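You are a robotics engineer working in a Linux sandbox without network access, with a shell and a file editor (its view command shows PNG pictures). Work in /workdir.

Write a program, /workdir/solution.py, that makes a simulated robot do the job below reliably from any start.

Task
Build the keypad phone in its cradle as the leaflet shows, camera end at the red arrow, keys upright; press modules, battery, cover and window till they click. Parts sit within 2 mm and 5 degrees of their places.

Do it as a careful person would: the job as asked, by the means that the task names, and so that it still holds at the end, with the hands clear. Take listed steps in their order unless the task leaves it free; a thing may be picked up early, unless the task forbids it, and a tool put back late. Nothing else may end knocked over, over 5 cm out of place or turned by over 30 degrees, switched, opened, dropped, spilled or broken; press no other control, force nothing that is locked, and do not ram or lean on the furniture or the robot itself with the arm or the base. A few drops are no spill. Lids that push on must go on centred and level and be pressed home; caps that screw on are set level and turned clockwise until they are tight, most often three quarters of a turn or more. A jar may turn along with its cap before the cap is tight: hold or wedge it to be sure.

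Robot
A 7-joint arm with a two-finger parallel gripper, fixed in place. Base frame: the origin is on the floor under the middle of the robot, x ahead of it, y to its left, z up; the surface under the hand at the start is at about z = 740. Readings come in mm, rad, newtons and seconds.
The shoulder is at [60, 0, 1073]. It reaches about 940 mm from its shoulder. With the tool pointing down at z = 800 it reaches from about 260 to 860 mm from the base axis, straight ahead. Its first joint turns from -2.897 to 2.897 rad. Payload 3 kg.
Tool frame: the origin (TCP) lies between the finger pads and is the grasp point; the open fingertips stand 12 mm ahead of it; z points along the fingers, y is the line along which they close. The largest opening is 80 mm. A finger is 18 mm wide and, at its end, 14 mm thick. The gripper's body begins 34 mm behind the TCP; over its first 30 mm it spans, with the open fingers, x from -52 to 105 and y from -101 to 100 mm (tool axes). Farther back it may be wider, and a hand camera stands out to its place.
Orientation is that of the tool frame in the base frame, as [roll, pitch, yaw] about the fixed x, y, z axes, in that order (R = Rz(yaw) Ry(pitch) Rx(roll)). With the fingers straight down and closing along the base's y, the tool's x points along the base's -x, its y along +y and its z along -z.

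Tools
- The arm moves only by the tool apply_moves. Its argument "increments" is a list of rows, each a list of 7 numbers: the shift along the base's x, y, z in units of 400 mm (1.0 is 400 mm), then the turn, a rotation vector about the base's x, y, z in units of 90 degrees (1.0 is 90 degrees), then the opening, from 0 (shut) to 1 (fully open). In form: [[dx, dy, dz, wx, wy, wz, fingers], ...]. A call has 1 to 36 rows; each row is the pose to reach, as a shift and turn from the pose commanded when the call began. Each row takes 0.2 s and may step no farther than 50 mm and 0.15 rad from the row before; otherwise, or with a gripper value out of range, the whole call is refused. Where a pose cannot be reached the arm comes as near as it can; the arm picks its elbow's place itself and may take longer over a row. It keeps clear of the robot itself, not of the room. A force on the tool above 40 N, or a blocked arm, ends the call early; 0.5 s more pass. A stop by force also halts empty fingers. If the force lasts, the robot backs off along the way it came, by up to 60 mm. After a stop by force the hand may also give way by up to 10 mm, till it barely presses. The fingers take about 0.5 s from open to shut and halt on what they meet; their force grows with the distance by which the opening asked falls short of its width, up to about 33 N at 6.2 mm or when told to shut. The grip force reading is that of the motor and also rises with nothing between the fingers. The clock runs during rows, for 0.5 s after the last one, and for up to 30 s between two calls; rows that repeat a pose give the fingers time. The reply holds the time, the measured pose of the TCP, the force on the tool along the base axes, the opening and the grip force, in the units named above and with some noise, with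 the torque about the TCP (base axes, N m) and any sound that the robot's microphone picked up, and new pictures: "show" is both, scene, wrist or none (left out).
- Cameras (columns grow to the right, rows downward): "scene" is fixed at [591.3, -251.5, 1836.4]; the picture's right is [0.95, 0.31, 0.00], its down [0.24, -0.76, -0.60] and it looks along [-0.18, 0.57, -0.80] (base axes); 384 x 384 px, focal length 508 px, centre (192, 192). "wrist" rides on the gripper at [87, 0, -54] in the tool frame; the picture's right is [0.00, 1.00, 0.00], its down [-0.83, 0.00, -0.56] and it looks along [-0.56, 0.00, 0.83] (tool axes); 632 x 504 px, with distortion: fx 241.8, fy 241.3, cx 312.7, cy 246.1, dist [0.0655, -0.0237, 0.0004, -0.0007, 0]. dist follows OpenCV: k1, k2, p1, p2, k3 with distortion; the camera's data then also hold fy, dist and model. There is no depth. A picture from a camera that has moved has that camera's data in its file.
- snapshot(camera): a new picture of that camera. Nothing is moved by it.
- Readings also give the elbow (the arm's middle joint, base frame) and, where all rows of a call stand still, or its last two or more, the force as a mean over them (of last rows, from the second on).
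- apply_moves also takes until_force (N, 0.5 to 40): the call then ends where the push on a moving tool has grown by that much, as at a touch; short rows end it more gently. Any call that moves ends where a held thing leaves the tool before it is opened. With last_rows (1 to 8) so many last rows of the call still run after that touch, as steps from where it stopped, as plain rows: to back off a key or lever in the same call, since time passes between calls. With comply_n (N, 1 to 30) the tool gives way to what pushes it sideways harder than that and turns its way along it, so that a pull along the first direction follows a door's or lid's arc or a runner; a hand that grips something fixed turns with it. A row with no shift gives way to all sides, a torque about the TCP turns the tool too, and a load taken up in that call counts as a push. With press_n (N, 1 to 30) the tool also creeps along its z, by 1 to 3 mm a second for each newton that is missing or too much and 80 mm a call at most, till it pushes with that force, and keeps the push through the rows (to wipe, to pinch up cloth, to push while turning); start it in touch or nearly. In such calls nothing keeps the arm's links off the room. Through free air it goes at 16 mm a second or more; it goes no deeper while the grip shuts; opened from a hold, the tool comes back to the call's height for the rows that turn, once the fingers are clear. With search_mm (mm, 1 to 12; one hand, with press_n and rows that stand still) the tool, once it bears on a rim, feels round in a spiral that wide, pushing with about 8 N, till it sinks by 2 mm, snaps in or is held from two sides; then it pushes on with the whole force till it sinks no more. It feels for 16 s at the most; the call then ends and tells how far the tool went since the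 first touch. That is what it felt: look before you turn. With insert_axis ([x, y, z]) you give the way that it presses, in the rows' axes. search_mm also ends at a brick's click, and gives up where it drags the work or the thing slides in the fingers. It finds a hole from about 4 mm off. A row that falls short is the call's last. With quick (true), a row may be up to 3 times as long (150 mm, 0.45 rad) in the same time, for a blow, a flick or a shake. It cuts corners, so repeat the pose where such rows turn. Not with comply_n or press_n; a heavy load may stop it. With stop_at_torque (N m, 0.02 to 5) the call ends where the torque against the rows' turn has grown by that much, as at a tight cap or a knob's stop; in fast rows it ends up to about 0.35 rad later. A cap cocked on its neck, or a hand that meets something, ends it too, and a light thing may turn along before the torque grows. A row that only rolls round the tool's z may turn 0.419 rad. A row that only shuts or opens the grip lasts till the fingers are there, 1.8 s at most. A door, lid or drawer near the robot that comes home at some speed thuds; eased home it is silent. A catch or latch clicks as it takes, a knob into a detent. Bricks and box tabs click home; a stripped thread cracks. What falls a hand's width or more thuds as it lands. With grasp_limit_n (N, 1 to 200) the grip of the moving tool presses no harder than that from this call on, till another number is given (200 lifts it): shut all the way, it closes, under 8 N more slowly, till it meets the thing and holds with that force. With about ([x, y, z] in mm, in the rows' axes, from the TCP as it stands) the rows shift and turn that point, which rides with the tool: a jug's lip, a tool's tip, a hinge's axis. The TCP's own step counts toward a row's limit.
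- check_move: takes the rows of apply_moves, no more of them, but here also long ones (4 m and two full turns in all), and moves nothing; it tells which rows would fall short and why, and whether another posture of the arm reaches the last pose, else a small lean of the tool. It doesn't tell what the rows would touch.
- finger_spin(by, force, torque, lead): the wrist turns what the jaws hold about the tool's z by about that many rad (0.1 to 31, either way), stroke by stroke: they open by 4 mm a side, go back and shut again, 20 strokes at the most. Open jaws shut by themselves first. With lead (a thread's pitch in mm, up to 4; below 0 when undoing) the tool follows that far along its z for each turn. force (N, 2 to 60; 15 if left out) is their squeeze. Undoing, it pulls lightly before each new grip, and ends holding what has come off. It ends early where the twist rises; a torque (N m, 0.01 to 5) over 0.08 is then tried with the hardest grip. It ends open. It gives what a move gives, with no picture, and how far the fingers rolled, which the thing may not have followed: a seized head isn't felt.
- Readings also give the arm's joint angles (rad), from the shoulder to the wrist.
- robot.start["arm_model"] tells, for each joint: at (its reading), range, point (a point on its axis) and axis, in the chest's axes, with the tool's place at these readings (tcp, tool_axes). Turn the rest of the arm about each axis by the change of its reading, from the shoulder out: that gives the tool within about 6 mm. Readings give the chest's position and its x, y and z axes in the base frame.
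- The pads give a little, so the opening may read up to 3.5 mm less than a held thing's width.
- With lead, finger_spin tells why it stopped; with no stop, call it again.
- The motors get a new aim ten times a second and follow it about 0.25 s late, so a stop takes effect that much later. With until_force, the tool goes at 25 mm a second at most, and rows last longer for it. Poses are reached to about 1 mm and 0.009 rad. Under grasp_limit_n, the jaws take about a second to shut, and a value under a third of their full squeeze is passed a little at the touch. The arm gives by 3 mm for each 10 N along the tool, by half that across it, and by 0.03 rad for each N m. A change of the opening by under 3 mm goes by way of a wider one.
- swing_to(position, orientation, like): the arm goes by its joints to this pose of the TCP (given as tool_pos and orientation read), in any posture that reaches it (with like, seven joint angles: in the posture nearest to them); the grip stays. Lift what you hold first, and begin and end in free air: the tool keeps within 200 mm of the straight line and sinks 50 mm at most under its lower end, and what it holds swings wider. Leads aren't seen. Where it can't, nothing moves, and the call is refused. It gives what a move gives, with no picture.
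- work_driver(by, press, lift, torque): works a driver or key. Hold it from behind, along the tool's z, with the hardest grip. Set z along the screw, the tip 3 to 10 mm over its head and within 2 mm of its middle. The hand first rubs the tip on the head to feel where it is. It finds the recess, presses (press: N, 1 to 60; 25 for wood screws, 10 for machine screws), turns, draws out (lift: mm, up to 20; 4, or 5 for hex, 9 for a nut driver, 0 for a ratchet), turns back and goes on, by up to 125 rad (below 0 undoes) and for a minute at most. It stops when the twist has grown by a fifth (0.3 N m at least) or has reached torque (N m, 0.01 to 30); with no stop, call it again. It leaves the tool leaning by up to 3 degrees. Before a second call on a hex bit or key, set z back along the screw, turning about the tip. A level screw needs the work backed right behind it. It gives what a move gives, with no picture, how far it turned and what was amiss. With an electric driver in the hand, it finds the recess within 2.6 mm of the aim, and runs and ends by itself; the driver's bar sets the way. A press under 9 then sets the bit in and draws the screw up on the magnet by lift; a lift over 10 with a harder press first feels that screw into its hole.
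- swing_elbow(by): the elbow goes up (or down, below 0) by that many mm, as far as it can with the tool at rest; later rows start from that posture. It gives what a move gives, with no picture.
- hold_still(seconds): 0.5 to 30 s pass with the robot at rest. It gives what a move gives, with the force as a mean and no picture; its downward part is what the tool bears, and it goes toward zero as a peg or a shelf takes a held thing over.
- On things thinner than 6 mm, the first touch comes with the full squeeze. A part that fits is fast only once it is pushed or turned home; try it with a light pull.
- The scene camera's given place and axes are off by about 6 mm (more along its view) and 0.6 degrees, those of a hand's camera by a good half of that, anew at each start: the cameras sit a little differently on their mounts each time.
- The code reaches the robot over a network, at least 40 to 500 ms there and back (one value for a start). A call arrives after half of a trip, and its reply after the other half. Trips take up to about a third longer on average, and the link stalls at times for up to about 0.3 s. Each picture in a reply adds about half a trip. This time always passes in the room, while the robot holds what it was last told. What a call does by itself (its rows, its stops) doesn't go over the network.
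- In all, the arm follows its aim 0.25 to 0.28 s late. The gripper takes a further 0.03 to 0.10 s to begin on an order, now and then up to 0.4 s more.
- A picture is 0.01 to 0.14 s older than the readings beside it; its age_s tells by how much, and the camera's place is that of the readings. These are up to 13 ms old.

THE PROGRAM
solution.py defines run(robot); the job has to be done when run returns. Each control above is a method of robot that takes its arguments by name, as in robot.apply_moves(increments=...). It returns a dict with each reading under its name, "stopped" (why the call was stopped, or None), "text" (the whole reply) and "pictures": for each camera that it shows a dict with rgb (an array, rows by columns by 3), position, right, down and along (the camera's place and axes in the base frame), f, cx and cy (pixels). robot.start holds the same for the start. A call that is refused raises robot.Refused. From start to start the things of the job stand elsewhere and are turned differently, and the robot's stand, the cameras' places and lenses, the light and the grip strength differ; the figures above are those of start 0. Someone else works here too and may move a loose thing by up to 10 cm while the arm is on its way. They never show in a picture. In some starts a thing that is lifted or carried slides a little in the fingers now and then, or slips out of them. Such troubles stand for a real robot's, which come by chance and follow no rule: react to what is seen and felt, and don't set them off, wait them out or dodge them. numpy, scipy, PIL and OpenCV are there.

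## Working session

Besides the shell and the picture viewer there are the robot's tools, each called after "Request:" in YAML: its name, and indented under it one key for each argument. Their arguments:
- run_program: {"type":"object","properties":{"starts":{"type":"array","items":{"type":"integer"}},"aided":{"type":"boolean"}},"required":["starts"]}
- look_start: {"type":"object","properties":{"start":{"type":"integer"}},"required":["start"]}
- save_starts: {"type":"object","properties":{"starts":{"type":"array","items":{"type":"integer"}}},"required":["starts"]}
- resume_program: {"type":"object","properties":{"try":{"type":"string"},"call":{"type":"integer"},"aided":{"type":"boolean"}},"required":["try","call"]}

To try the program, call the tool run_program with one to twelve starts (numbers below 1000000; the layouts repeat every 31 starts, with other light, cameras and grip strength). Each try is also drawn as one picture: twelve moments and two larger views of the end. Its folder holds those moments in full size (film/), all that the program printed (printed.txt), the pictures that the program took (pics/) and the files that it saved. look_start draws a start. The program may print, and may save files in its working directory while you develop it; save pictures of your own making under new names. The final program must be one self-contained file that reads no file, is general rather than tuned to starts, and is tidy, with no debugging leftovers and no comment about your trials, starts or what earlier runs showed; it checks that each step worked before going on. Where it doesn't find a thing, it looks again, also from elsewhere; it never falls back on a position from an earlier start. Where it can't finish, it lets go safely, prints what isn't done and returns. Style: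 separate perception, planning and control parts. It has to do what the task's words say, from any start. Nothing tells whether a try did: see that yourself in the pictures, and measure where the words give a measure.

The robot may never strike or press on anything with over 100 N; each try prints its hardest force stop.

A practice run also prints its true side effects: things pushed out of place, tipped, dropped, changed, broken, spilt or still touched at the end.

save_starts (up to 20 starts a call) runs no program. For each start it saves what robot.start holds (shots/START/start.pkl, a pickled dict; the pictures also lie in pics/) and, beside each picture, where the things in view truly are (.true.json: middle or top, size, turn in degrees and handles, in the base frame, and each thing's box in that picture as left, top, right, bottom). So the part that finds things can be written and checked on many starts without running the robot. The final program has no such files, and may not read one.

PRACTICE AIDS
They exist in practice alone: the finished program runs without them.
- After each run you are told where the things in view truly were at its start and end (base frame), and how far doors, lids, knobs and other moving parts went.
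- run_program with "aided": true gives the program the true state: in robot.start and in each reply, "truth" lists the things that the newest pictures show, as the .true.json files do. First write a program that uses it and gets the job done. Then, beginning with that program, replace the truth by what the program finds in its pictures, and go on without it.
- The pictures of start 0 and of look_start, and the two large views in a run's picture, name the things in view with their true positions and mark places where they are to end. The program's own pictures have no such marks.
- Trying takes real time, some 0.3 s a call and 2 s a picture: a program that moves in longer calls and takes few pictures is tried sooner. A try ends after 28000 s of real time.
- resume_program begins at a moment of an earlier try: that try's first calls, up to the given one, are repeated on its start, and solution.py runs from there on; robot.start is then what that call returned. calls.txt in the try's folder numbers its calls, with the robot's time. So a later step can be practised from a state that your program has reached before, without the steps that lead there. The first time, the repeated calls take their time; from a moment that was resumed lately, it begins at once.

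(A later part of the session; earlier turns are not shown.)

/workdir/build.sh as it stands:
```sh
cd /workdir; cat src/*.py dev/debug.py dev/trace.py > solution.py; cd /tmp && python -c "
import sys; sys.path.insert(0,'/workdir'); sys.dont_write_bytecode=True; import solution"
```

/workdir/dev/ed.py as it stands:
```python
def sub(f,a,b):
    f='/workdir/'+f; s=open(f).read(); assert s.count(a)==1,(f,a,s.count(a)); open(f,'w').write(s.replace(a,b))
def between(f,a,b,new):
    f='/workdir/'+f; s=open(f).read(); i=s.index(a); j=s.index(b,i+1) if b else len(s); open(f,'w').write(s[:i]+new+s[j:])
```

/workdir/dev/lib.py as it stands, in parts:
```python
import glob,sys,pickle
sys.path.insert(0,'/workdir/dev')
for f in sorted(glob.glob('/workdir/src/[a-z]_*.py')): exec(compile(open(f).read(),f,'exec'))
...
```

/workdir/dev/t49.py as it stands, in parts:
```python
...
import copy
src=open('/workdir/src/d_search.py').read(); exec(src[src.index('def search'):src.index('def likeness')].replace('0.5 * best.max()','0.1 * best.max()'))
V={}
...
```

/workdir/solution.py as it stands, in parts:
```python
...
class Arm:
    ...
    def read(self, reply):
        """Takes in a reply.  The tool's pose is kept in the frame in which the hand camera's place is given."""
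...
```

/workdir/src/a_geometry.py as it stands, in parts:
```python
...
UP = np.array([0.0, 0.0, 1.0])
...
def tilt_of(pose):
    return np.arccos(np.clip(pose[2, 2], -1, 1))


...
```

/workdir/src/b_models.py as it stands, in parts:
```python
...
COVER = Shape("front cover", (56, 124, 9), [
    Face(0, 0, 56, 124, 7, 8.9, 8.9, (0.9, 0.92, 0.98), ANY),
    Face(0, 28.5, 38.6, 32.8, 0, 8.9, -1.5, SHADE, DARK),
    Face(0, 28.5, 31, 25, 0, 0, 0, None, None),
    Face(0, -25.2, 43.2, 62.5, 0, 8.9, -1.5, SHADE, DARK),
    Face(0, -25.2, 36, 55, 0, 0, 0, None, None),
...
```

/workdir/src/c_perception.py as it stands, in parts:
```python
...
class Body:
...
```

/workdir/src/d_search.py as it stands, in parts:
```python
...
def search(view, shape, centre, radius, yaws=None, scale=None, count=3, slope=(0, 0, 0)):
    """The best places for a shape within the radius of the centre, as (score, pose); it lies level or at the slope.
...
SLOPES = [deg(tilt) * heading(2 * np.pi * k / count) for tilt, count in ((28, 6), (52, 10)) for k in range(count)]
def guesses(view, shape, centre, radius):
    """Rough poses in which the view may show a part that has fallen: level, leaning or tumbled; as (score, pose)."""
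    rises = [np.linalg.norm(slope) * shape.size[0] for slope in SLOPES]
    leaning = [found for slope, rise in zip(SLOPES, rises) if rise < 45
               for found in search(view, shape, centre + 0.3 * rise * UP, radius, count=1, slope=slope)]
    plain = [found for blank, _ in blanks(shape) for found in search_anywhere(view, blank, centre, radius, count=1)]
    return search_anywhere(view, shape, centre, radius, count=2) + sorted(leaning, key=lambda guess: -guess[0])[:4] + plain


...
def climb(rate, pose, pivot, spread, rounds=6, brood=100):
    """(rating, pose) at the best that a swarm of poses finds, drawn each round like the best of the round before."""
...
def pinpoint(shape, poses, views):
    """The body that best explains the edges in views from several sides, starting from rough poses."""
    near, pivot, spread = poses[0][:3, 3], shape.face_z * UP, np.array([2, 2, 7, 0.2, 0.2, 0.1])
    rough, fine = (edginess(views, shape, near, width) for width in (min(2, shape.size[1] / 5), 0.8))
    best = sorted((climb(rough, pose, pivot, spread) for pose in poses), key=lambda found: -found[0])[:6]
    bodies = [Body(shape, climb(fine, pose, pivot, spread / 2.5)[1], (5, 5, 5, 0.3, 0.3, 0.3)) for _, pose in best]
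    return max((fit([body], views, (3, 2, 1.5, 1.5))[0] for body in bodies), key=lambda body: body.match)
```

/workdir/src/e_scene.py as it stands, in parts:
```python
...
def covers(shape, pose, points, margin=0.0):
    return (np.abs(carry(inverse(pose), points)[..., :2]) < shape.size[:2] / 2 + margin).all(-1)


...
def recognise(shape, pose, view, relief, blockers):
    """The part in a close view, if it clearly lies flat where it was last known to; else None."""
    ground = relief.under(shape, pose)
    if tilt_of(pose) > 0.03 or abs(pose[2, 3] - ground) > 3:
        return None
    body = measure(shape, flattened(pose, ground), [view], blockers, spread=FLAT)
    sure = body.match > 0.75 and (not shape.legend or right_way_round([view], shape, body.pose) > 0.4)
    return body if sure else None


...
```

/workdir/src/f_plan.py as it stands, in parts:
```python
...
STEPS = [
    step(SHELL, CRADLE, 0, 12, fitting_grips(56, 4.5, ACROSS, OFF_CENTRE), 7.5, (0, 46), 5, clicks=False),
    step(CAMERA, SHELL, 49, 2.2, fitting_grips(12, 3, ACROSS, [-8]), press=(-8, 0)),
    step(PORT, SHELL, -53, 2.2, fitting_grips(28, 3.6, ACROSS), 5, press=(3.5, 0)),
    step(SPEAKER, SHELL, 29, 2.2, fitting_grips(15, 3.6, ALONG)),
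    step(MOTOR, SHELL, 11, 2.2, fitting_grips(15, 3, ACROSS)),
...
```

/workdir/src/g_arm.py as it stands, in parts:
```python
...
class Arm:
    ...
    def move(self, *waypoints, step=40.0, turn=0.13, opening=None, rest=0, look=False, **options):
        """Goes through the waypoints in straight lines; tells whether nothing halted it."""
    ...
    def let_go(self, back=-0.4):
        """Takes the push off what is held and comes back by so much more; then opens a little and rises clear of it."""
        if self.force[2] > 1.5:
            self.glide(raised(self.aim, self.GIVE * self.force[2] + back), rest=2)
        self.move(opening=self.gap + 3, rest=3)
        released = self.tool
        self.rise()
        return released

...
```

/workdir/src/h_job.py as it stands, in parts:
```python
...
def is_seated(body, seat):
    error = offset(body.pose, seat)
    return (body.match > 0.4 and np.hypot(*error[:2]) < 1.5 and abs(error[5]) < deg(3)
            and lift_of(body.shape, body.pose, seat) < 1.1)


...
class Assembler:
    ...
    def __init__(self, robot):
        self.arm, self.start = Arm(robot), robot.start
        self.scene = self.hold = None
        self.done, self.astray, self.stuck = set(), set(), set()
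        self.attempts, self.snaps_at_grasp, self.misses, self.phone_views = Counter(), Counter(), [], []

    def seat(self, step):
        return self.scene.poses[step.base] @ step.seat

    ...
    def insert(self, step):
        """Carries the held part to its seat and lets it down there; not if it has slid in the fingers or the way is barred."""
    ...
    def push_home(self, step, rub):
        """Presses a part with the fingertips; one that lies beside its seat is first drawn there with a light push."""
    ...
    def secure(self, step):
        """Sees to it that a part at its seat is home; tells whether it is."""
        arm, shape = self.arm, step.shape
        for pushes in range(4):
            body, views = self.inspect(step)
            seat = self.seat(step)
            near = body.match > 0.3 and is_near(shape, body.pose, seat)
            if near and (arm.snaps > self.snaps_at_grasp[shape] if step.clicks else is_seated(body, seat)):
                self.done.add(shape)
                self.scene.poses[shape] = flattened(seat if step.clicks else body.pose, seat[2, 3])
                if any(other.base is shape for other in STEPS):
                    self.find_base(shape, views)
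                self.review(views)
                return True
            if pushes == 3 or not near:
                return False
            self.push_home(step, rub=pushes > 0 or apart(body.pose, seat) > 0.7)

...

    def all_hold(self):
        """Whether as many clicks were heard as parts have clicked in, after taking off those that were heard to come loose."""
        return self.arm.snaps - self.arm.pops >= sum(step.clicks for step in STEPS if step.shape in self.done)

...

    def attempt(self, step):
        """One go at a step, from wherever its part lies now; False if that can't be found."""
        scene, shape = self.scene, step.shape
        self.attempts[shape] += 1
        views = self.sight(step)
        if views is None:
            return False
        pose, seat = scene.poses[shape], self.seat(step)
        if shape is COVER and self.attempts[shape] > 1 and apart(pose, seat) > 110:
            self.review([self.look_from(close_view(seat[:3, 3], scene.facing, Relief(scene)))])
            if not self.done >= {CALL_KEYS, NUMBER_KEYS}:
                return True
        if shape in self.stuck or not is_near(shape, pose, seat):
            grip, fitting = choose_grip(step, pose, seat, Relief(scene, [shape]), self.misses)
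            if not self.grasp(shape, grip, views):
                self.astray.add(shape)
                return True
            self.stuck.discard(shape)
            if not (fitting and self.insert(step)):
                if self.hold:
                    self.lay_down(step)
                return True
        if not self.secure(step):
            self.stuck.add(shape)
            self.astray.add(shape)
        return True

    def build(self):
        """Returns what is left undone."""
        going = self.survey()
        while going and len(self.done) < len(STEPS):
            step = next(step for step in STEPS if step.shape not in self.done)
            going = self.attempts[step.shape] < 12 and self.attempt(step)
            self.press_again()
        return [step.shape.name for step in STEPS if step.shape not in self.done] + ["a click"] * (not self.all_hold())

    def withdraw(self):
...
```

```bash
cd /workdir; cat dev/debug.py; ls runs | tail -30; grep -n -B22 -A14 "pop" runs/023_start20/log.txt | cut -c1-200 | head -90
```

```text
import pickle, time
np.set_printoptions(precision=2,suppress=True,linewidth=160)
NAMES={'back shell':SHELL,'main board':BOARD,'number keypad':NUMBER_KEYS,'call keypad':CALL_KEYS,'charging port':PORT,'flat battery':BATTERY,'vibration motor':MOTOR,'loudspeaker':SPEAKER,'square camera':CAMERA,'display':DISPLAY,'earpiece':EARPIECE,'front cover':COVER,'screen window':WINDOW}
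def true_pose(t): return level([*t['centre'][:2],t['foot_top_z'][0]+(0 if t['tilt']==0 else 3)],deg(t['yaw']))
def six(v): return '[%.2f %.2f %.2f | %.1f %.1f %.1f]'%tuple(np.array(v)*[1,1,1,1e3,1e3,1e3])
class Spy:
    def __init__(s,robot): s.r=robot; s.start=robot.start; s.n=0; s.T={}; s.all={}; s.note(robot.start); s.Refused=robot.Refused; s.pics=0; s.say=print
    def note(s,r):
        for t in r.get('truth') or []: s.T[t['name']]=t; s.all[t['name'],tuple(t['centre'])]=t
    def __getattr__(s,name):
        f=getattr(s.r,name)
        def call(**k):
            r=f(**k); s.n+=1; s.note(r); s.pics+=len(r.get('pictures') or {})
            if name!='check_move':
                extra=[l for l in r['text'].split('\n') if not any(l.startswith(p) for p in ('time_s','tool_pos','orientation','contact_force','moment','finger_gap','gripper_force','joint','elbow','chest','mean force'))]
                extra=[l for l in extra if l.strip() and 'picture' not in l.lower()[:12] and '.png' not in l and not l.startswith('stops so far')]
                if extra: s.say('   #%d'%s.n,' / '.join(extra)[:200])
            return r
        return call
020_start14
020_start15
020_start16
020_start17
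020_start18
020_start19
020_start20
021_start21
021_start22
021_start23
021_start24
021_start25
021_start26
021_start27
021_start28
021_start29
021_start30
022_start31
022_start33
022_start35
022_start37
022_start39
022_start42
022_start44
022_start46
022_start48
022_start50
023_start13
023_start20
023_start22
42-119/31 attempt charging port True t=244 cpu=48
43-
44-120/32 recognise loudspeaker (274.4 508.0 754.7 y-41.1 t0.0) -> (274.4 508.7 753.7 y-41.6 t0.0) m0.94 T[273.0, 509.0] y-41.0 t0 z[754.0, 759.0]
45-120/32 choose_grip at(0 0 3.6) yaw-0 lean0 room3.0 True w15 cost0.0 fault0.0
46-127/34 grasp True (274.2 508.5 753.7 y-41.4 t0.0) gap14.2 m0.45 [-0.01 0.02 -0.27 | -0.0 -2.1 1.6] free m1.00 [-0.95 0.00 0.02 | -0.9 5.7 2.9]
47-128/35 slid_pose 0.00 [0.00 0.00 0.00 | -0.0 -0.0 0.0]
48-   base shell m0.90 moved -0.04 -0.17 -1.6
49-135/35 bear_down  f4.7/3 z+2.13 side -0.8 -1.0
50-   base shell m0.90 moved 0.56 -0.55 0.9
51-140/37 inspect [0.02 0.50 1.78 | -5.0 -0.1 0.2] m0.91 lift1.82 T[508.0, 438.0] y-45.0 t0 z[755.0, 760.0]
52-   #145 heard: snap
53-145/37 bear_down SNAP f0.6/12 z+1.49 side -0.0 -0.2
54-147/37 push_home loudspeaker rub=False
55-   base shell m0.91 moved -0.32 0.10 -2.1
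56-149/39 inspect [-0.08 -0.07 0.35 | -29.5 3.8 7.5] m0.90 lift0.62 T[508.0, 438.0] y-45.0 t0 z[754.0, 759.0]
57-149/39 attempt loudspeaker True t=299 cpu=50
58-
59-150/40 recognise vibration motor (181.9 509.0 754.0 y-40.8 t0.0) -> (182.3 509.7 753.7 y-41.1 t0.0) m1.00 T[181.0, 510.0] y-41.0 t0 z[754.0, 759.0]
60-150/40 choose_grip at(0 -0 3.0) yaw-90 lean0 room3.0 True w15 cost0.0 fault0.0
61-155/42 grasp True (182.3 509.7 753.7 y-40.9 t0.0) gap14.3 m0.32 [0.00 0.23 -0.11 | -3.6 0.0 0.2] free m0.57 [-0.21 1.46 0.02 | -3.6 7.1 -32.7]
62-156/43 slid_pose 0.00 [0.00 0.00 0.00 | -0.0 0.0 -0.0]
63-   base shell m0.89 moved 0.14 -0.00 1.6
64:   #168 heard: pop
65-169/43 bear_down  f4.7/3 z+0.39 side -1.0 -1.0
66-174/45 inspect [0.34 -0.10 1.80 | -9.5 6.5 4.4] m0.89 lift1.89 T[495.0, 425.0] y-45.0 t0 z[755.0, 760.0]
67-   #180 heard: snap
68-180/45 bear_down SNAP f0.3/12 z+0.70 side 0.0 0.2
69-182/45 push_home vibration motor rub=False
70-184/47 inspect [-0.05 -0.06 0.02 | -70.4 6.4 0.9] m0.98 lift0.35 T[495.0, 425.0] y-45.0 t0 z[754.0, 759.0]
71-184/47 attempt vibration motor True t=356 cpu=52
72-
73-195/47 bear_down  f12.5/12 z+0.67 side -2.3 -1.6
74-196/47 push_home vibration motor rub=False
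75-207/47 bear_down  f14.2/12 z+0.97 side -3.0 -1.8
76-208/47 push_home loudspeaker rub=False
77-220/47 bear_down  f13.1/12 z+0.47 side -0.3 -1.6
78-221/47 push_home charging port rub=False
--
191-   base shell m0.84 moved 0.60 0.05 2.2
192-   #624 heard: snap
193-624/97 bear_down SNAP f3.0/3 z+0.64 side 0.1 -0.5
194-   base shell m0.26 moved 0.00 -0.46 -1.2
195-629/99 inspect [-0.09 0.07 0.08 | -2.2 1.1 -7.1] m0.76 lift0.25 T[488.0, 417.0] y-45.0 t0 z[761.0, 771.0]
196-629/99 attempt front cover True t=1028 cpu=79
197-
198-640/99 bear_down  f23.5/25 z-0.04 side -5.2 -4.8
199-641/99 push_home front cover rub=False
200-642/100 recognise screen window (674.7 328.1 753.8 y-40.1 t0.1) -> (674.4 328.0 753.7 y-39.9 t0.0) m0.96 T[673.0, 328.0] y-40.0 t0 z[754.0, 756.0]
201-642/100 choose_grip at(0 -0 0.4) yaw-90 lean0 room3.0 True w44 cost0.0 fault0.0
202-647/102 grasp True (674.4 328.1 753.7 y-40.0 t0.0) gap42.8 m0.28 [-0.14 -0.69 0.11 | -2.3 -0.0 -5.5] free m0.86 [0.16 0.92 0.19 | 9.3 4.2 14.2]
203-648/103 slid_pose 0.00 [0.00 0.00 0.00 | 0.0 -0.0 0.0]
204-   base cover m0.58 moved -0.28 -0.20 -7.3
205-659/103 bear_down  f4.3/3 z+2.14 side -0.6 -0.5
206-664/105 inspect [0.35 0.03 1.50 | -6.1 0.1 23.5] m0.97 lift1.62 T[508.0, 437.0] y-44.0 t0 z[771.0, 773.0]
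207-   #670 heard: snap
208-670/105 bear_down SNAP f0.2/12 z+0.92 side -0.2 -0.1
209-672/105 push_home screen window rub=False
210-674/107 inspect [-0.05 -0.05 0.13 | -4.9 5.3 28.4] m0.91 lift0.34 T[508.0, 437.0] y-44.0 t0 z[770.0, 771.0]
211-674/107 attempt screen window True t=1098 cpu=83
212-
213:   #684 heard: pop
214-684/107 bear_down  f12.6/12 z-0.03 side -2.4 -3.0
215-685/107 push_home screen window rub=False
216-   #692 heard: snap
217-692/107 bear_down SNAP f2.6/25 z+0.37 side -0.0 -0.7
218-694/107 push_home front cover rub=False
```

```bash
cd /workdir; cat src/b_models.py | sed -n 60,166p; grep -n -B14 -A8 "heard: pop" runs/021_start27/log.txt | cut -c1-200 | head -50
```

```text
        self.contrasts = rows[:, 7:10] / np.maximum(np.linalg.norm(rows[:, 7:10], axis=1), 1e-9)[:, None]
        self.face_of = rows[:, 10].astype(int)
        self.face_z = float(np.median(self.points[:, 2]))

    def box(self, pose, margin=0.0):
        half = self.size[:2] / 2 + margin
        return Box(pose, (*-half, 0.0), (*half, self.size[2]))

    def boxes(self, pose):
        return [Box(pose, *block) for block in self.blocks] or [self.box(pose)]


@lru_cache(maxsize=40)
def on_dark(shape):
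    """The shape as it is searched for on the wood or in the shell, rather than on a parts board."""
    other = copy(shape)
    other.surround = 0.35, shape.surround[1]
    return other


@lru_cache(maxsize=20)
def blanks(shape):
    """The plain boxes that a small part looks like on its side and on its back, with the rolls that bring it there."""
    width, length, height = shape.size
    ways = [((width, height, length), (np.pi / 2, -np.pi / 2)), ((width, length, height), (np.pi,))] if shape.flank else []
    return [(Shape(shape.name, (x, y, z), [Face(0, 0, x, y, 0.5, z, z, shape.faces[0].colour, shape.flank)], 2), rolls)
            for (x, y, z), rolls in ways]


def block(x, y, width, length, top, bottom=0.0):
    return (x - width / 2, y - length / 2, bottom), (x + width / 2, y + length / 2, top)


def pocket(y, width, length):
    return Face(0, y, width + 0.55, length + 0.55, 0, 4.5, -1.8, (0.2, 0.2, 0.22), WARMER)


CRADLE = Shape("cradle", (84, 164, 18), [
    Face(0, 0, 84, 164, 4, 12, 12, CREAM, BRIGHT),
    Face(0, 73, 8, 6, 2, 12, 0, RED, None),
    Face(0, 55.5, 42, 4, 0, 12, 0, (1.0, 0.65, 0.6), None)],
    blocks=[block(0, 0, 84, 164, 11.9),
            *[piece for x in (-1, 1) for y in (-1, 1)
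              for piece in (block(31 * x, 57 * y, 5.2, 22, 18), block(24.3 * x, 65.2 * y, 18.6, 5.6, 18))]],
    surround=(0.5, 1.0))
MAT = Shape("parts board", (220, 300, 5), [Face(0, 0, 220, 300, 8, 5, 5, PALE, BLUER)], symmetry=2)
SHELL = Shape("back shell", (56, 124, 9.5), [
    Face(0, 0, 55.9, 123.9, 7, 9.5, 8, BLUE, BLUER),
    pocket(49, 12, 12), pocket(29, 26, 15), pocket(11, 15, 8), pocket(-21, 34, 46), pocket(-53, 28, 9)],
    blocks=[block(0, 0, 56, 124, 4.4, 1.5),
            *[piece for side in (-1, 1)
              for piece in (block(27 * side, 0, 2, 124, 9.5, 1.5), block(0, 61 * side, 56, 2, 9.5, 1.5),
                            block(20 * side, 53, 2.4, 2.4, 13), block(20 * side, 53, 5, 5, 7.3),
                            block(23 * side, -55, 5, 5, 7.3))]],
    surround=(0.55, 0.2))
CAMERA = Shape("camera", (12, 12, 5), [
    Face(0, 0, 11.7, 11.7, 0.5, 5.3, 5, STEEL, BRIGHT),
    Face(0, 0, 8, 8, 0, 5.55, 0, ORANGE, WARMER)], symmetry=4, flank=ANY)
PORT = Shape("charging port", (28, 9, 5), [
    Face(0, 0, 27.8, 8.9, 0.5, 4.9, 5, RED, ANY),
    Face(0, 0, 9, 9, 0, 5.3, 0, PALE, LESS_RED, "x")], symmetry=2, flank=REDDER)
SPEAKER = Shape("loudspeaker", (26, 15, 5), [
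    Face(0, 0, 25.8, 14.85, 2, 5.2, 5, BLACK, ANY),
    Face(0, 0, 20.2, 10.7, 3.5, 5.45, 0, (0.72, 0.72, 0.74), BRIGHT)], symmetry=2, flank=DARK)
MOTOR = Shape("vibration motor", (15, 8, 5), [
    Face(0, 0, 14.75, 7.9, 1, 5.1, 5, YELLOW, ANY),
    Face(0, 0, 11, 4.4, 1, 5.2, 0, (0.9, 0.9, 0.9), BLUER)], symmetry=2, flank=YELLOWER)
BATTERY = Shape("battery", (34, 46, 5), [
    Face(0, 0, 34, 46, 0.5, 5.6, 5, WHITE, ANY),
    Face(0, 20, 34, 6, 0, 5.7, 0, BLACK, DARK),
    *[Face(x, 20.6, 3.3, 4.1, 0, 5.7, 0, (1.1, 0.8, 0.3), WARMER) for x in (-6, 0, 6)],
    Face(0, -14, 23, 7, 0, 5, 0, (0.75, 0.75, 0.75), None)])
BOARD = Shape("main board", (51, 119, 4.2), [
    Face(0, 0, 50.8, 118.6, 4, 2.2, 1.5, GREEN, None),
    Face(0, -25.4, 49.4, 65.6, 1.5, 4.2, 2, WHITE, BRIGHT),
    Face(0, -25.4, 46.6, 62.8, 0, 4.2, -2, GREEN, DARK),
    Face(0, 28.4, 45.2, 39.2, 1, 3.8, 1.6, STEEL, BRIGHT),
    Face(0, 28.4, 42.8, 36.8, 0, 3.8, -1.6, GREEN, DARK),
    *[Face(x, y, 5, 5, 2.5, 2.4, 0, PALE, LESS_GREEN) for x in (-14, 0, 14) for y in (-2, -17, -28, -39, -50)]])
DISPLAY = Shape("display", (42, 36, 6), [
    Face(0, 0, 41.8, 35.8, 0.5, 5.9, 6, PALE, ANY),
    Face(0, 0, 38, 32, 0, 6.15, 0, BLACK, DARK)], symmetry=2)
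EARPIECE = Shape("earpiece", (16, 6, 5), [
    Face(0, 0, 16, 6, 1, 5.4, 5, (1.0, 0.42, 0.14), ANY),
    Face(0, 0, 10.9, 2.8, 1, 5.65, 0, BLACK, BLUER)], symmetry=2, flank=REDDER)
CALL_KEYS = Shape("call keypad", (46, 16, 9), [
    Face(0, 0, 44, 16, 1, 8, 8, BLACK, None),
    Face(-14, 0, 13, 13.8, 2, 8.85, 0, (0.3, 0.75, 0.38), GREENER),
    Face(0, 0, 13, 13.8, 2, 8.85, 0, (0.9, 0.9, 0.92), BRIGHT),
    Face(14, 0, 13, 13.8, 2, 8.85, 0, RED, REDDER)])
KEYS = [(x, y) for y in (16.5, 5.5, -5.5, -16.5) for x in (-14, 0, 14)]
NUMBER_KEYS = Shape("number keypad", (46, 45, 9), [
    Face(0, 0, 42, 44, 1, 8, 8, BLACK, None),
    *[Face(x, y, 12.9, 9.8, 2, 9, 0, (1.1, 1.1, 1.1), BRIGHT) for x, y in KEYS]],
    scale=0.8, legend=[((x, y + (2.3 if sign == "*" else 0.3)), sign) for (x, y), sign in zip(KEYS, "123456789*0+")])
COVER = Shape("front cover", (56, 124, 9), [
    Face(0, 0, 56, 124, 7, 8.9, 8.9, (0.9, 0.92, 0.98), ANY),
    Face(0, 28.5, 38.6, 32.8, 0, 8.9, -1.5, SHADE, DARK),
    Face(0, 28.5, 31, 25, 0, 0, 0, None, None),
    Face(0, -25.2, 43.2, 62.5, 0, 8.9, -1.5, SHADE, DARK),
    Face(0, -25.2, 36, 55, 0, 0, 0, None, None),
    Face(0, 53.5, 12, 2.4, 1, 8.9, 0, BLACK, DARK)], surround=(0.72, 0.3), scale=0.4)
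WINDOW = Shape("screen window", (44, 38, 2), [
    Face(0, 0, 43.9, 37.9, 1, 2.1, 2, (0.18, 0.19, 0.2), DARK),
    Face(0, 0, 38.1, 32.2, 0, 2.2, 0, None, BRIGHT)], symmetry=2, surround=(0.8, 0.7))


51-117/42 bear_down  f4.5/3 z+2.61 side -0.6 -0.4
52-   base shell m0.94 moved 0.51 -0.54 -0.6
53-122/44 inspect [0.01 0.37 1.54 | -0.6 -4.4 15.7] m0.92 lift1.60 T[473.0, 543.0] y-44.0 t0 z[755.0, 760.0]
54-   #128 heard: snap
55-128/44 bear_down SNAP f-0.2/12 z+0.96 side -0.2 -0.3
56-   base shell m0.90 moved 0.06 0.36 0.8
57-132/46 inspect [0.00 0.06 0.23 | -14.4 -4.7 13.6] m0.88 lift0.39 T[473.0, 543.0] y-44.0 t0 z[754.0, 759.0]
58-132/46 do loudspeaker True t=346 cpu=42
59-
60-133/47 recognise vibration motor (171.9 627.3 753.8 y-45.2 t0.0) -> (172.3 627.4 753.9 y-44.6 t0.0) m1.00 T[173.0, 627.0] y-45.0 t0 z[754.0, 759.0]
61-133/47 choose_grip at(0 -0 3.0) yaw-90 lean0 room3.0 True
62-138/49 grasp True (172.4 627.4 753.9 y-45.3 t0.0) gap13.9 m0.38 [0.09 0.16 0.16 | 2.4 -1.5 0.6] free m0.46 [-0.02 1.43 0.02 | -10.8 0.4 -0.3]
63-139/50 slid_pose 0.00 [0.00 0.00 0.00 | 0.0 -0.0 -0.0]
64-   base shell m0.84 moved -0.06 0.03 -2.1
65:   #150 heard: pop
66-151/50 bear_down  f4.7/3 z+0.15 side -0.3 -1.0
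67-156/52 inspect [0.43 -0.37 0.30 | -8.7 5.7 3.6] m0.99 lift0.38 T[460.0, 530.0] y-45.0 t0 z[754.0, 759.0]
68-   #162 heard: snap
69-162/52 bear_down SNAP f1.2/12 z+0.58 side -0.1 0.3
70-   base shell m0.82 moved 0.39 -0.19 -1.6
71-166/54 inspect [-0.02 -0.43 0.51 | -74.5 6.6 6.4] m0.98 lift0.86 T[460.0, 531.0] y-45.0 t0 z[754.0, 759.0]
72-175/54 bear_down  f4.4/2 z+0.34 side -0.6 -1.1
73-177/54 wiggle f5.0
--
144-430/104 inspect [0.02 -0.20 0.63 | -58.7 4.1 2.6] m1.00 lift0.89 T[461.0, 531.0] y-45.0 t0 z[754.0, 759.0]
145-439/104 bear_down  f4.6/2 z+0.60 side -0.5 -0.8
146-441/104 wiggle f4.6
147-445/104 bear_down  f13.1/12 z+0.40 side -3.8 -4.5
148-   base shell m0.84 moved 0.25 -0.22 0.8
149-448/106 inspect [-0.03 0.20 -0.14 | -26.3 10.9 4.2] m0.99 lift0.05 T[461.0, 531.0] y-45.0 t0 z[754.0, 759.0]
150-449/107 recognise vibration motor (460.0 531.6 754.0 y-44.7 t1.6) -> (459.8 531.2 756.3 y-45.0 t0.0) m1.00 T[461.0, 531.0] y-45.0 t0 z[754.0, 759.0]
151-449/107 choose_grip at(0 -0 3.0) yaw-90 lean0 room3.0 True
152-457/109 grasp False (458.7 530.0 756.3 y-45.4 t0.0) gap2.0
153-458/110 recognise vibration motor (458.7 530.0 756.3 y-45.4 t0.0) -> (459.9 531.1 756.3 y-44.5 t0.0) m0.94 T[461.0, 531.0] y-45.0 t0 z[754.0, 759.0]
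154-458/110 choose_grip at(0 -0 3.0) yaw-90 lean0 room3.0 True
155-462/112 grasp True (460.1 531.4 754.3 y-44.9 t1.1) gap14.0 m1.00 [0.07 -0.28 -0.42 | -1.6 -2.4 0.0] free m1.00 [0.01 0.19 0.00 | -5.5 -1.0 4.1]
156-463/113 slid_pose 0.00 [0.00 0.00 0.00 | -0.0 0.0 0.0]
157-   base shell m0.46 moved -0.01 0.07 -1.2
158:   #466 heard: pop
159-   #477 heard: snap
160-477/113 bear_down SNAP f0.9/3 z+1.09 side -0.3 -0.3
161-   base shell m0.91 moved 0.15 -0.54 1.0
162-481/115 inspect [0.05 -0.20 0.56 | -15.9 -0.0 -0.2] m1.00 lift0.63 T[460.0, 531.0] y-45.0 t0 z[754.0, 759.0]
163-494/115 bear_down  f13.5/12 z+0.33 side -0.5 -2.5
164-   base shell m0.87 moved -0.17 -0.28 -1.7
165-497/117 inspect [-0.12 0.08 0.18 | -48.0 4.3 3.3] m1.00 lift0.40 T[460.0, 531.0] y-45.0 t0 z[754.0, 759.0]
166-506/117 bear_down  f4.2/2 z+0.35 side -1.0 -1.0
--
169-   base shell m0.88 moved 0.12 0.91 0.1
170-515/119 inspect [0.00 -0.03 0.21 | -24.5 -0.7 -0.5] m0.96 lift0.31 T[461.0, 531.0] y-45.0 t0 z[754.0, 759.0]
```

```bash
cd /workdir; grep -h "heard" runs/0[12]*/log.txt | sed 's/.*heard/heard/' | sort | uniq -c; grep -n -B10 -A14 -E "40 N|too high|blocked" runs/023_start22/log.txt | cut -c1-220 | head -50; grep -n "None" runs/023_start{13,22}/log.txt | cut -c1-200; ls runs/023_start22; sed -n 1,5p runs/023_start22/calls.txt
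```

```text
      7 heard: pop
    227 heard: snap
      1 heard: snap / stopped in row 3: the held thing left the tool; the commanded pose is now the measured one
33-92/26 push_home charging port rub=False
34-94/28 inspect [0.02 -0.41 1.19 | -143.7 3.3 3.0] m0.92 lift1.89 T[485.0, 415.0] y-45.0 t0 z[754.0, 759.0]
35-94/28 attempt charging port True t=224 cpu=48
36-
37-95/29 recognise loudspeaker (321.5 545.5 753.6 y-45.2 t0.0) -> (321.7 545.7 753.8 y-45.3 t0.0) m0.96 T[322.0, 546.0] y-45.0 t0 z[754.0, 759.0]
38-95/29 choose_grip at(0 0 3.6) yaw-0 lean0 room3.0 True w15 cost0.0 fault0.0
39-99/31 grasp True (321.6 545.6 753.8 y-45.3 t0.0) gap13.9 m0.70 [0.17 -0.15 0.70 | 0.0 -2.4 -0.1] free m0.96 [-0.49 0.01 0.03 | 5.3 1.4 0.4]
40-100/32 slid_pose 0.00 [0.00 0.00 0.00 | 0.0 -0.0 0.0]
41-   base shell m0.89 moved 0.20 -0.07 -0.6
42-107/32 bear_down  f4.3/3 z+3.53 side -0.7 -0.6
43:   #109 stopped in row 2: the force on the tool passed its limit at 40 N (the readings are from after the stop); the commanded pose is now the measured one
44-   base shell m0.96 moved 0.06 0.56 3.0
45-112/34 inspect [-0.06 0.05 1.32 | 19.3 -1.2 -2.3] m0.91 lift1.48 T[544.0, 473.0] y-45.0 t0 z[755.0, 760.0]
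46-   #116 heard: snap
47-116/34 bear_down SNAP f0.0/12 z+1.07 side 0.1 0.1
48-118/34 push_home loudspeaker rub=False
49-120/36 inspect [-0.07 0.54 -0.11 | 43.9 -4.6 -3.3] m0.81 lift0.28 T[544.0, 473.0] y-45.0 t0 z[754.0, 759.0]
50-120/36 attempt loudspeaker True t=284 cpu=50
51-
52-121/37 recognise vibration motor (229.6 552.4 753.0 y-46.7 t0.0) -> (229.6 553.1 753.8 y-44.8 t0.0) m1.00 T[230.0, 554.0] y-45.0 t0 z[754.0, 759.0]
53-121/37 choose_grip at(0 -0 3.0) yaw-90 lean0 room3.0 True w15 cost0.0 fault0.0
54-127/39 grasp True (229.5 553.1 753.8 y-44.8 t0.0) gap14.2 m0.70 [-0.21 -0.39 -0.13 | 0.7 -0.0 0.5] free m1.00 [0.04 0.31 0.01 | 9.0 -5.8 22.8]
55-128/40 slid_pose 0.00 [0.00 0.00 0.00 | -0.0 0.0 -0.0]
56-   base shell m0.96 moved 0.12 -0.01 1.5
57-   #136 heard: snap
runs/023_start13/log.txt:152:387/175 recognise front cover (637.9 400.6 743.1 y-37.5 t6.1) -> None T[639.0, 399.0] y-38.0 t0 z[745.0, 755.0]
runs/023_start22/log.txt:131:299/93 recognise display (641.9 280.0 752.8 y-49.0 t4.1) -> None T[643.0, 281.0] y-48.0 t0 z[754.0, 760.0]
runs/023_start22/log.txt:164:386/116 recognise front cover (656.2 400.4 743.4 y-48.4 t2.4) -> None T[657.0, 401.0] y-48.0 t0 z[745.0, 755.0]
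calls.txt
film
film.png
log.txt
pics
printed.txt
solution.py
state12.pkl
state120.pkl
state140.pkl
state153.pkl
state167.pkl
state198.pkl
state245.pkl
state274.pkl
state298.pkl
state304.pkl
state325.pkl
state354.pkl
state385.pkl
state391.pkl
state423.pkl
state45.pkl
state457.pkl
state67.pkl
state94.pkl
1 2.3 s apply_moves
2 6.7 s apply_moves
3 10.0 s apply_moves
4 13.0 s apply_moves
5 17.6 s apply_moves
```

```bash
cd /workdir; cp -r src /tmp/src_023; cat dev/ed.py; cat > /tmp/e.py <<'EOF'
import sys; sys.path.insert(0,'/workdir/dev')
from ed import *
J='/workdir/src/h_job.py'
between(J,'    def all_hold(self):','    def attempt(self, step):','''    def clicks_missing(self):
        """How many more parts have gone in than were heard to click and not heard to come loose."""
        return sum(step.clicks for step in STEPS if step.shape in self.done) - (self.arm.snaps - self.arm.pops + self.unheard)

    def press_again(self):
        """After something has come loose, presses the parts that lie open until the clicks add up, or all have been tried."""
        fitted = [step for step in STEPS if step.shape in self.done]
        for _ in range(3):
            pops = self.arm.pops
            for index, step in enumerate(fitted):
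                hidden = any(covers(later.shape, self.seat(later), self.seat(step)[:3, 3]) for later in fitted[index + 1:])
                if step.clicks and self.clicks_missing() > 0 and (step.shape is COVER or not hidden):
                    self.push_home(step, rub=False)
            if self.arm.pops == pops:
                break
        self.unheard += self.clicks_missing()

''')
sub(J,'''        self.scene = self.hold = None
''','''        self.scene, self.hold, self.unheard = None, None, 0
''')
sub(J,'''            self.press_again()
        return [step.shape.name for step in STEPS if step.shape not in self.done] + ["a click"] * (not self.all_hold())
''','''            if step.shape in self.done:
                self.press_again()
        return [step.shape.name for step in STEPS if step.shape not in self.done]
''')
sub(J,'''            if near and (arm.snaps > self.snaps_at_grasp[shape] if step.clicks else is_seated(body, seat)):
''','''            clicked = arm.snaps > self.snaps_at_grasp[shape] and (pushes > 0 or body.pose[2, 3] < seat[2, 3] + 1.1)
            if near and (clicked if step.clicks else is_seated(body, seat)):
''')
sub('/workdir/src/e_scene.py','tilt_of(pose) > 0.03 or abs','tilt_of(pose) > 0.15 or abs')
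S='/workdir/src/d_search.py'
sub(S,'''    leaning = [found for slope, rise in zip(SLOPES, rises) if rise < 45
               for found in search(view, shape, centre + 0.3 * rise * UP, radius, count=1, slope=slope)]
''','''    leaning = [(score * np.sqrt(pose[2, 2]), pose) for slope, rise in zip(SLOPES, rises) if rise < 45
               for score, pose in search(view, shape, centre + 0.3 * rise * UP, radius, count=1, slope=slope)]
''')
sub(S,'''    bodies = [Body(shape, climb(fine, pose, pivot, spread / 2.5)[1], (5, 5, 5, 0.3, 0.3, 0.3)) for _, pose in best]
''','''    starts = [climb(fine, pose, pivot, spread / 2.5)[1] for _, pose in best] + [pose for pose in poses if tilt_of(pose) < 0.01]
    bodies = [Body(shape, pose, (5, 5, 5, 0.3, 0.3, 0.3)) for pose in starts]
''')
sub('/workdir/src/g_arm.py','self.move(opening=self.gap + 3, rest=3)','self.move(opening=self.gap + 3, rest=3, comply_n=15)')
EOF
python3 /tmp/e.py; cat stress.sh; grep -n "snaps_at_grasp" src/*.py
```

```text
def sub(f,a,b):
    f='/workdir/'+f; s=open(f).read(); assert s.count(a)==1,(f,a,s.count(a)); open(f,'w').write(s.replace(a,b))
def between(f,a,b,new):
    f='/workdir/'+f; s=open(f).read(); i=s.index(a); j=s.index(b,i+1) if b else len(s); open(f,'w').write(s[:i]+new+s[j:])
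cd /workdir; sh build.sh; echo "DROP_RATE=$1" >> solution.py; cat dev/stress.py >> solution.py
src/h_job.py:40:        self.attempts, self.snaps_at_grasp, self.misses, self.phone_views = Counter(), Counter(), [], []
src/h_job.py:200:        self.misses, self.snaps_at_grasp[shape] = [], arm.snaps
src/h_job.py:306:            if near and (arm.snaps > self.snaps_at_grasp[shape] if step.clicks else is_seated(body, seat)):Traceback (most recent call last):
  File "/tmp/e.py", line 4, in <module>
    between(J,'    def all_hold(self):','    def attempt(self, step):','''    def clicks_missing(self):
    ~~~~~~~^^^^^^^^^^^^^^^^^^^^^^^^^^^^^^^^^^^^^^^^^^^^^^^^^^^^^^^^^^^^^^^^^^^^^^^^^^^^^^^^^^^^^^^^^^^^
            """How many more parts have gone in than were heard to click and not heard to come loose."""
            ^^^^^^^^^^^^^^^^^^^^^^^^^^^^^^^^^^^^^^^^^^^^^^^^^^^^^^^^^^^^^^^^^^^^^^^^^^^^^^^^^^^^^^^^^^^^
    ...<14 lines>...
    
    
    ''')
    ^^^^
  File "/workdir/dev/ed.py", line 4, in between
    f='/workdir/'+f; s=open(f).read(); i=s.index(a); j=s.index(b,i+1) if b else len(s); open(f,'w').write(s[:i]+new+s[j:])
                       ~~~~^^^
FileNotFoundError: [Errno 2] No such file or directory: '/workdir//workdir/src/h_job.py'
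```

```bash
cd /workdir; sed -i "s#'/workdir/src/#'src/#g; s#self.clicks_missing() > 0 and (step.shape is COVER or not hidden)#not hidden and self.clicks_missing() > 0#" /tmp/e.py; python3 /tmp/e.py; sh stress.sh 0.3; python3 -c "import ast;ast.parse(open('solution.py').read())"
```

```text
(no output)
```

Request:
run_program:
  starts: [1,2,3,4,5,6]
  aided: true

```text
start 1: the program ran to its end; ended at 4130 s after 618 calls; force stops 0; side effects: none; picture: runs/024_start1/film.png
truly, at the start (base frame, mm): back shell middle [331.0, 722.0, 751.0], turned -28.0 degrees; main board middle [233.0, 772.0, 756.0], turned -28.0 degrees; number keypad middle [416.0, 371.0, 758.0], turned -47.0 degrees; call keypad middle [480.0, 301.0, 758.0], turned -47.0 degrees; charging port middle [176.0, 588.0, 756.0], turned -28.0 degrees; flat battery middle [257.0, 580.0, 757.0], turned -28.0 degrees; vibration motor middle [114.0, 620.0, 756.0], turned -28.0 degrees; loudspeaker middle [204.0, 641.0, 756.0], turned -28.0 degrees; square camera middle [142.0, 673.0, 756.0], turned -28.0 degrees; display middle [529.0, 367.0, 757.0], turned -47.0 degrees; front cover middle [330.0, 436.0, 748.0], turned -62.0 degrees; screen window middle [616.0, 419.0, 755.0], turned -47.0 degrees; parts board middle [237.0, 686.0, 747.0], turned -28.0 degrees
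truly, at the end (base frame, mm): back shell middle [417.0, 558.0, 758.0], turned -45.0 degrees; main board middle [233.0, 772.0, 756.0], turned -28.0 degrees; number keypad middle [416.0, 371.0, 758.0], turned -47.0 degrees; call keypad middle [480.0, 301.0, 758.0], turned -47.0 degrees; charging port middle [176.0, 588.0, 756.0], turned -28.0 degrees; flat battery middle [257.0, 580.0, 757.0], turned -28.0 degrees; vibration motor middle [114.0, 620.0, 756.0], turned -28.0 degrees; loudspeaker middle [204.0, 641.0, 756.0], turned -28.0 degrees; square camera middle [324.0, 651.0, 747.0], turned 133.0 degrees; display middle [529.0, 367.0, 757.0], turned -47.0 degrees; earpiece middle [573.0, 319.0, 757.0], turned -47.0 degrees; front cover middle [330.0, 436.0, 748.0], turned -62.0 degrees; screen window middle [616.0, 419.0, 755.0], turned -47.0 degrees; parts board middle [531.0, 386.0, 747.0], turned -47.0 degrees; parts board middle [237.0, 686.0, 747.0], turned -28.0 degrees; leaflet middle [603.0, 755.0, 873.0], turned -44.0 degrees
Not done: camera, charging port, loudspeaker, vibration motor, battery, main board, earpiece, display, call keypad, number keypad, front cover, screen window

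start 2: the program ran to its end; ended at 2325 s after 674 calls; force stops 0; side effects: none; picture: runs/024_start2/film.png
truly, at the start (base frame, mm): back shell middle [354.0, 720.0, 751.0], turned -65.0 degrees; main board middle [272.0, 814.0, 756.0], turned -50.0 degrees; number keypad middle [399.0, 446.0, 758.0], turned -42.0 degrees; call keypad middle [469.0, 383.0, 758.0], turned -42.0 degrees; flat battery middle [221.0, 626.0, 757.0], turned -50.0 degrees; loudspeaker middle [196.0, 703.0, 756.0], turned -50.0 degrees; display middle [512.0, 452.0, 757.0], turned -42.0 degrees; earpiece middle [560.0, 408.0, 757.0], turned -42.0 degrees; front cover middle [693.0, 495.0, 748.0], turned 140.0 degrees; screen window middle [594.0, 513.0, 755.0], turned -42.0 degrees
truly, at the end (base frame, mm): back shell middle [417.0, 630.0, 758.0], turned -45.0 degrees; number keypad middle [394.0, 607.0, 766.0], turned -45.0 degrees; call keypad middle [415.0, 629.0, 766.0], turned -45.0 degrees; display middle [437.0, 650.0, 764.0], turned -45.0 degrees; front cover middle [417.0, 630.0, 766.0], turned -45.0 degrees; screen window middle [437.0, 650.0, 770.0], turned -45.0 degrees; parts board middle [512.0, 472.0, 747.0], turned -42.0 degrees; parts board middle [242.0, 733.0, 747.0], turned -50.0 degrees; leaflet middle [572.0, 844.0, 873.0], turned -39.0 degrees
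truly, parts that move: light switch rocker turns from -7 (shut) to 7 (open) degrees: 7 at the start, 7 to 7 on the way, 7 at the end
The phone is assembled.

start 3: the program ran to its end; ended at 1153 s after 485 calls; force stops 0; side effects: none; picture: runs/024_start3/film.png
truly, at the start (base frame, mm): back shell middle [461.0, 681.0, 751.0], turned 123.0 degrees; main board middle [345.0, 746.0, 756.0], turned -38.0 degrees; number keypad middle [461.0, 412.0, 758.0], turned -58.0 degrees; call keypad middle [512.0, 331.0, 758.0], turned -58.0 degrees; charging port middle [256.0, 574.0, 756.0], turned -38.0 degrees; flat battery middle [334.0, 552.0, 757.0], turned -38.0 degrees; vibration motor middle [201.0, 617.0, 756.0], turned -38.0 degrees; loudspeaker middle [293.0, 621.0, 756.0], turned -38.0 degrees; square camera middle [237.0, 664.0, 756.0], turned -38.0 degrees; display middle [572.0, 387.0, 757.0], turned -58.0 degrees; earpiece middle [607.0, 332.0, 757.0], turned -58.0 degrees; front cover middle [632.0, 503.0, 750.0], turned 135.0 degrees; screen window middle [667.0, 424.0, 755.0], turned -58.0 degrees; parts board middle [577.0, 406.0, 747.0], turned -58.0 degrees
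truly, at the end (base frame, mm): back shell middle [488.0, 559.0, 758.0], turned -45.0 degrees; number keypad middle [464.0, 536.0, 766.0], turned -46.0 degrees; call keypad middle [486.0, 558.0, 766.0], turned -45.0 degrees; display middle [508.0, 579.0, 764.0], turned -45.0 degrees; front cover middle [488.0, 559.0, 766.0], turned -46.0 degrees; screen window middle [508.0, 579.0, 770.0], turned -46.0 degrees; parts board middle [577.0, 406.0, 747.0], turned -58.0 degrees; parts board middle [333.0, 660.0, 747.0], turned -38.0 degrees; leaflet middle [699.0, 709.0, 873.0], turned -46.0 degrees
The phone is assembled.

start 4: the program ran to its end; ended at 4856 s after 750 calls; force stops 0; side effects: none; picture: runs/024_start4/film.png
truly, at the start (base frame, mm): back shell middle [257.0, 806.0, 750.0], turned -34.0 degrees; main board middle [309.0, 740.0, 756.0], turned -41.0 degrees; number keypad middle [415.0, 353.0, 758.0], turned -50.0 degrees; call keypad middle [476.0, 280.0, 758.0], turned -50.0 degrees; charging port middle [212.0, 573.0, 756.0], turned -41.0 degrees; flat battery middle [288.0, 547.0, 757.0], turned -41.0 degrees; loudspeaker middle [251.0, 618.0, 756.0], turned -41.0 degrees; display middle [528.0, 343.0, 757.0], turned -50.0 degrees; earpiece middle [569.0, 293.0, 757.0], turned -50.0 degrees; front cover middle [540.0, 504.0, 749.0], turned 134.0 degrees; screen window middle [617.0, 391.0, 755.0], turned -50.0 degrees; parts board middle [531.0, 362.0, 747.0], turned -50.0 degrees; parts board middle [293.0, 655.0, 747.0], turned -41.0 degrees
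truly, at the end (base frame, mm): back shell middle [452.0, 524.0, 758.0], turned -45.0 degrees; main board middle [309.0, 740.0, 756.0], turned -41.0 degrees; number keypad middle [415.0, 353.0, 758.0], turned -50.0 degrees; call keypad middle [476.0, 280.0, 758.0], turned -50.0 degrees; charging port middle [352.0, 454.0, 742.0], turned -46.0 degrees; flat battery middle [288.0, 548.0, 757.0], turned -42.0 degrees; vibration motor middle [158.0, 618.0, 756.0], turned -41.0 degrees; loudspeaker middle [251.0, 618.0, 756.0], turned -41.0 degrees; square camera middle [487.0, 558.0, 757.0], turned -45.0 degrees; display middle [528.0, 343.0, 757.0], turned -50.0 degrees; earpiece middle [569.0, 293.0, 757.0], turned -50.0 degrees; front cover middle [540.0, 504.0, 749.0], turned 134.0 degrees; screen window middle [617.0, 391.0, 755.0], turned -50.0 degrees; parts board middle [531.0, 362.0, 747.0], turned -50.0 degrees; parts board middle [293.0, 655.0, 747.0], turned -41.0 degrees; leaflet middle [659.0, 701.0, 873.0], turned -43.0 degrees
truly, parts that move: light switch rocker turns from -7 (shut) to 7 (open) degrees: 7 at the start, 7 to 7 on the way, 7 at the end
Not done: charging port, loudspeaker, vibration motor, battery, main board, earpiece, display, call keypad, number keypad, front cover, screen window

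start 5: the program ran to its end; ended at 1142 s after 477 calls; force stops 0; side effects: none; picture: runs/024_start5/film.png
truly, at the start (base frame, mm): back shell middle [415.0, 703.0, 751.0], turned -44.0 degrees; main board middle [336.0, 779.0, 756.0], turned -44.0 degrees; number keypad middle [466.0, 360.0, 758.0], turned -36.0 degrees; call keypad middle [542.0, 305.0, 758.0], turned -36.0 degrees; charging port middle [229.0, 618.0, 756.0], turned -44.0 degrees; flat battery middle [304.0, 588.0, 757.0], turned -44.0 degrees; loudspeaker middle [271.0, 662.0, 756.0], turned -44.0 degrees; display middle [577.0, 378.0, 757.0], turned -36.0 degrees; earpiece middle [630.0, 340.0, 757.0], turned -36.0 degrees; front cover middle [740.0, 397.0, 748.0], turned -40.0 degrees; screen window middle [652.0, 447.0, 755.0], turned -36.0 degrees; parts board middle [576.0, 398.0, 747.0], turned -36.0 degrees
truly, at the end (base frame, mm): back shell middle [488.0, 559.0, 758.0], turned -45.0 degrees; number keypad middle [466.0, 535.0, 766.0], turned -45.0 degrees; call keypad middle [487.0, 557.0, 766.0], turned -45.0 degrees; display middle [509.0, 579.0, 764.0], turned -45.0 degrees; front cover middle [488.0, 559.0, 766.0], turned -45.0 degrees; screen window middle [509.0, 579.0, 770.0], turned -45.0 degrees; parts board middle [576.0, 398.0, 747.0], turned -36.0 degrees; parts board middle [314.0, 696.0, 747.0], turned -44.0 degrees; leaflet middle [651.0, 764.0, 873.0], turned -50.0 degrees
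The phone is assembled.

start 6: the program ran to its end; ended at 1922 s after 604 calls; force stops 0; side effects: none; picture: runs/024_start6/film.png
truly, at the start (base frame, mm): back shell middle [466.0, 625.0, 751.0], turned -50.0 degrees; main board middle [394.0, 709.0, 756.0], turned -50.0 degrees; number keypad middle [539.0, 335.0, 758.0], turned -45.0 degrees; call keypad middle [606.0, 268.0, 758.0], turned -45.0 degrees; charging port middle [272.0, 559.0, 756.0], turned -50.0 degrees; flat battery middle [344.0, 522.0, 757.0], turned -50.0 degrees; loudspeaker middle [318.0, 598.0, 756.0], turned -50.0 degrees; display middle [652.0, 336.0, 757.0], turned -45.0 degrees; earpiece middle [698.0, 290.0, 757.0], turned -45.0 degrees; front cover middle [639.0, 440.0, 750.0], turned -59.0 degrees; screen window middle [737.0, 393.0, 755.0], turned -45.0 degrees
truly, at the end (base frame, mm): back shell middle [523.0, 523.0, 758.0], turned -45.0 degrees; number keypad middle [499.0, 500.0, 766.0], turned -45.0 degrees; call keypad middle [521.0, 522.0, 766.0], turned -45.0 degrees; display middle [543.0, 543.0, 764.0], turned -45.0 degrees; front cover middle [523.0, 523.0, 766.0], turned -45.0 degrees; screen window middle [543.0, 543.0, 770.0], turned -45.0 degrees; parts board middle [365.0, 628.0, 747.0], turned -50.0 degrees; parts board middle [653.0, 355.0, 747.0], turned -45.0 degrees; leaflet middle [720.0, 698.0, 873.0], turned -48.0 degrees
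The phone is assembled.
```

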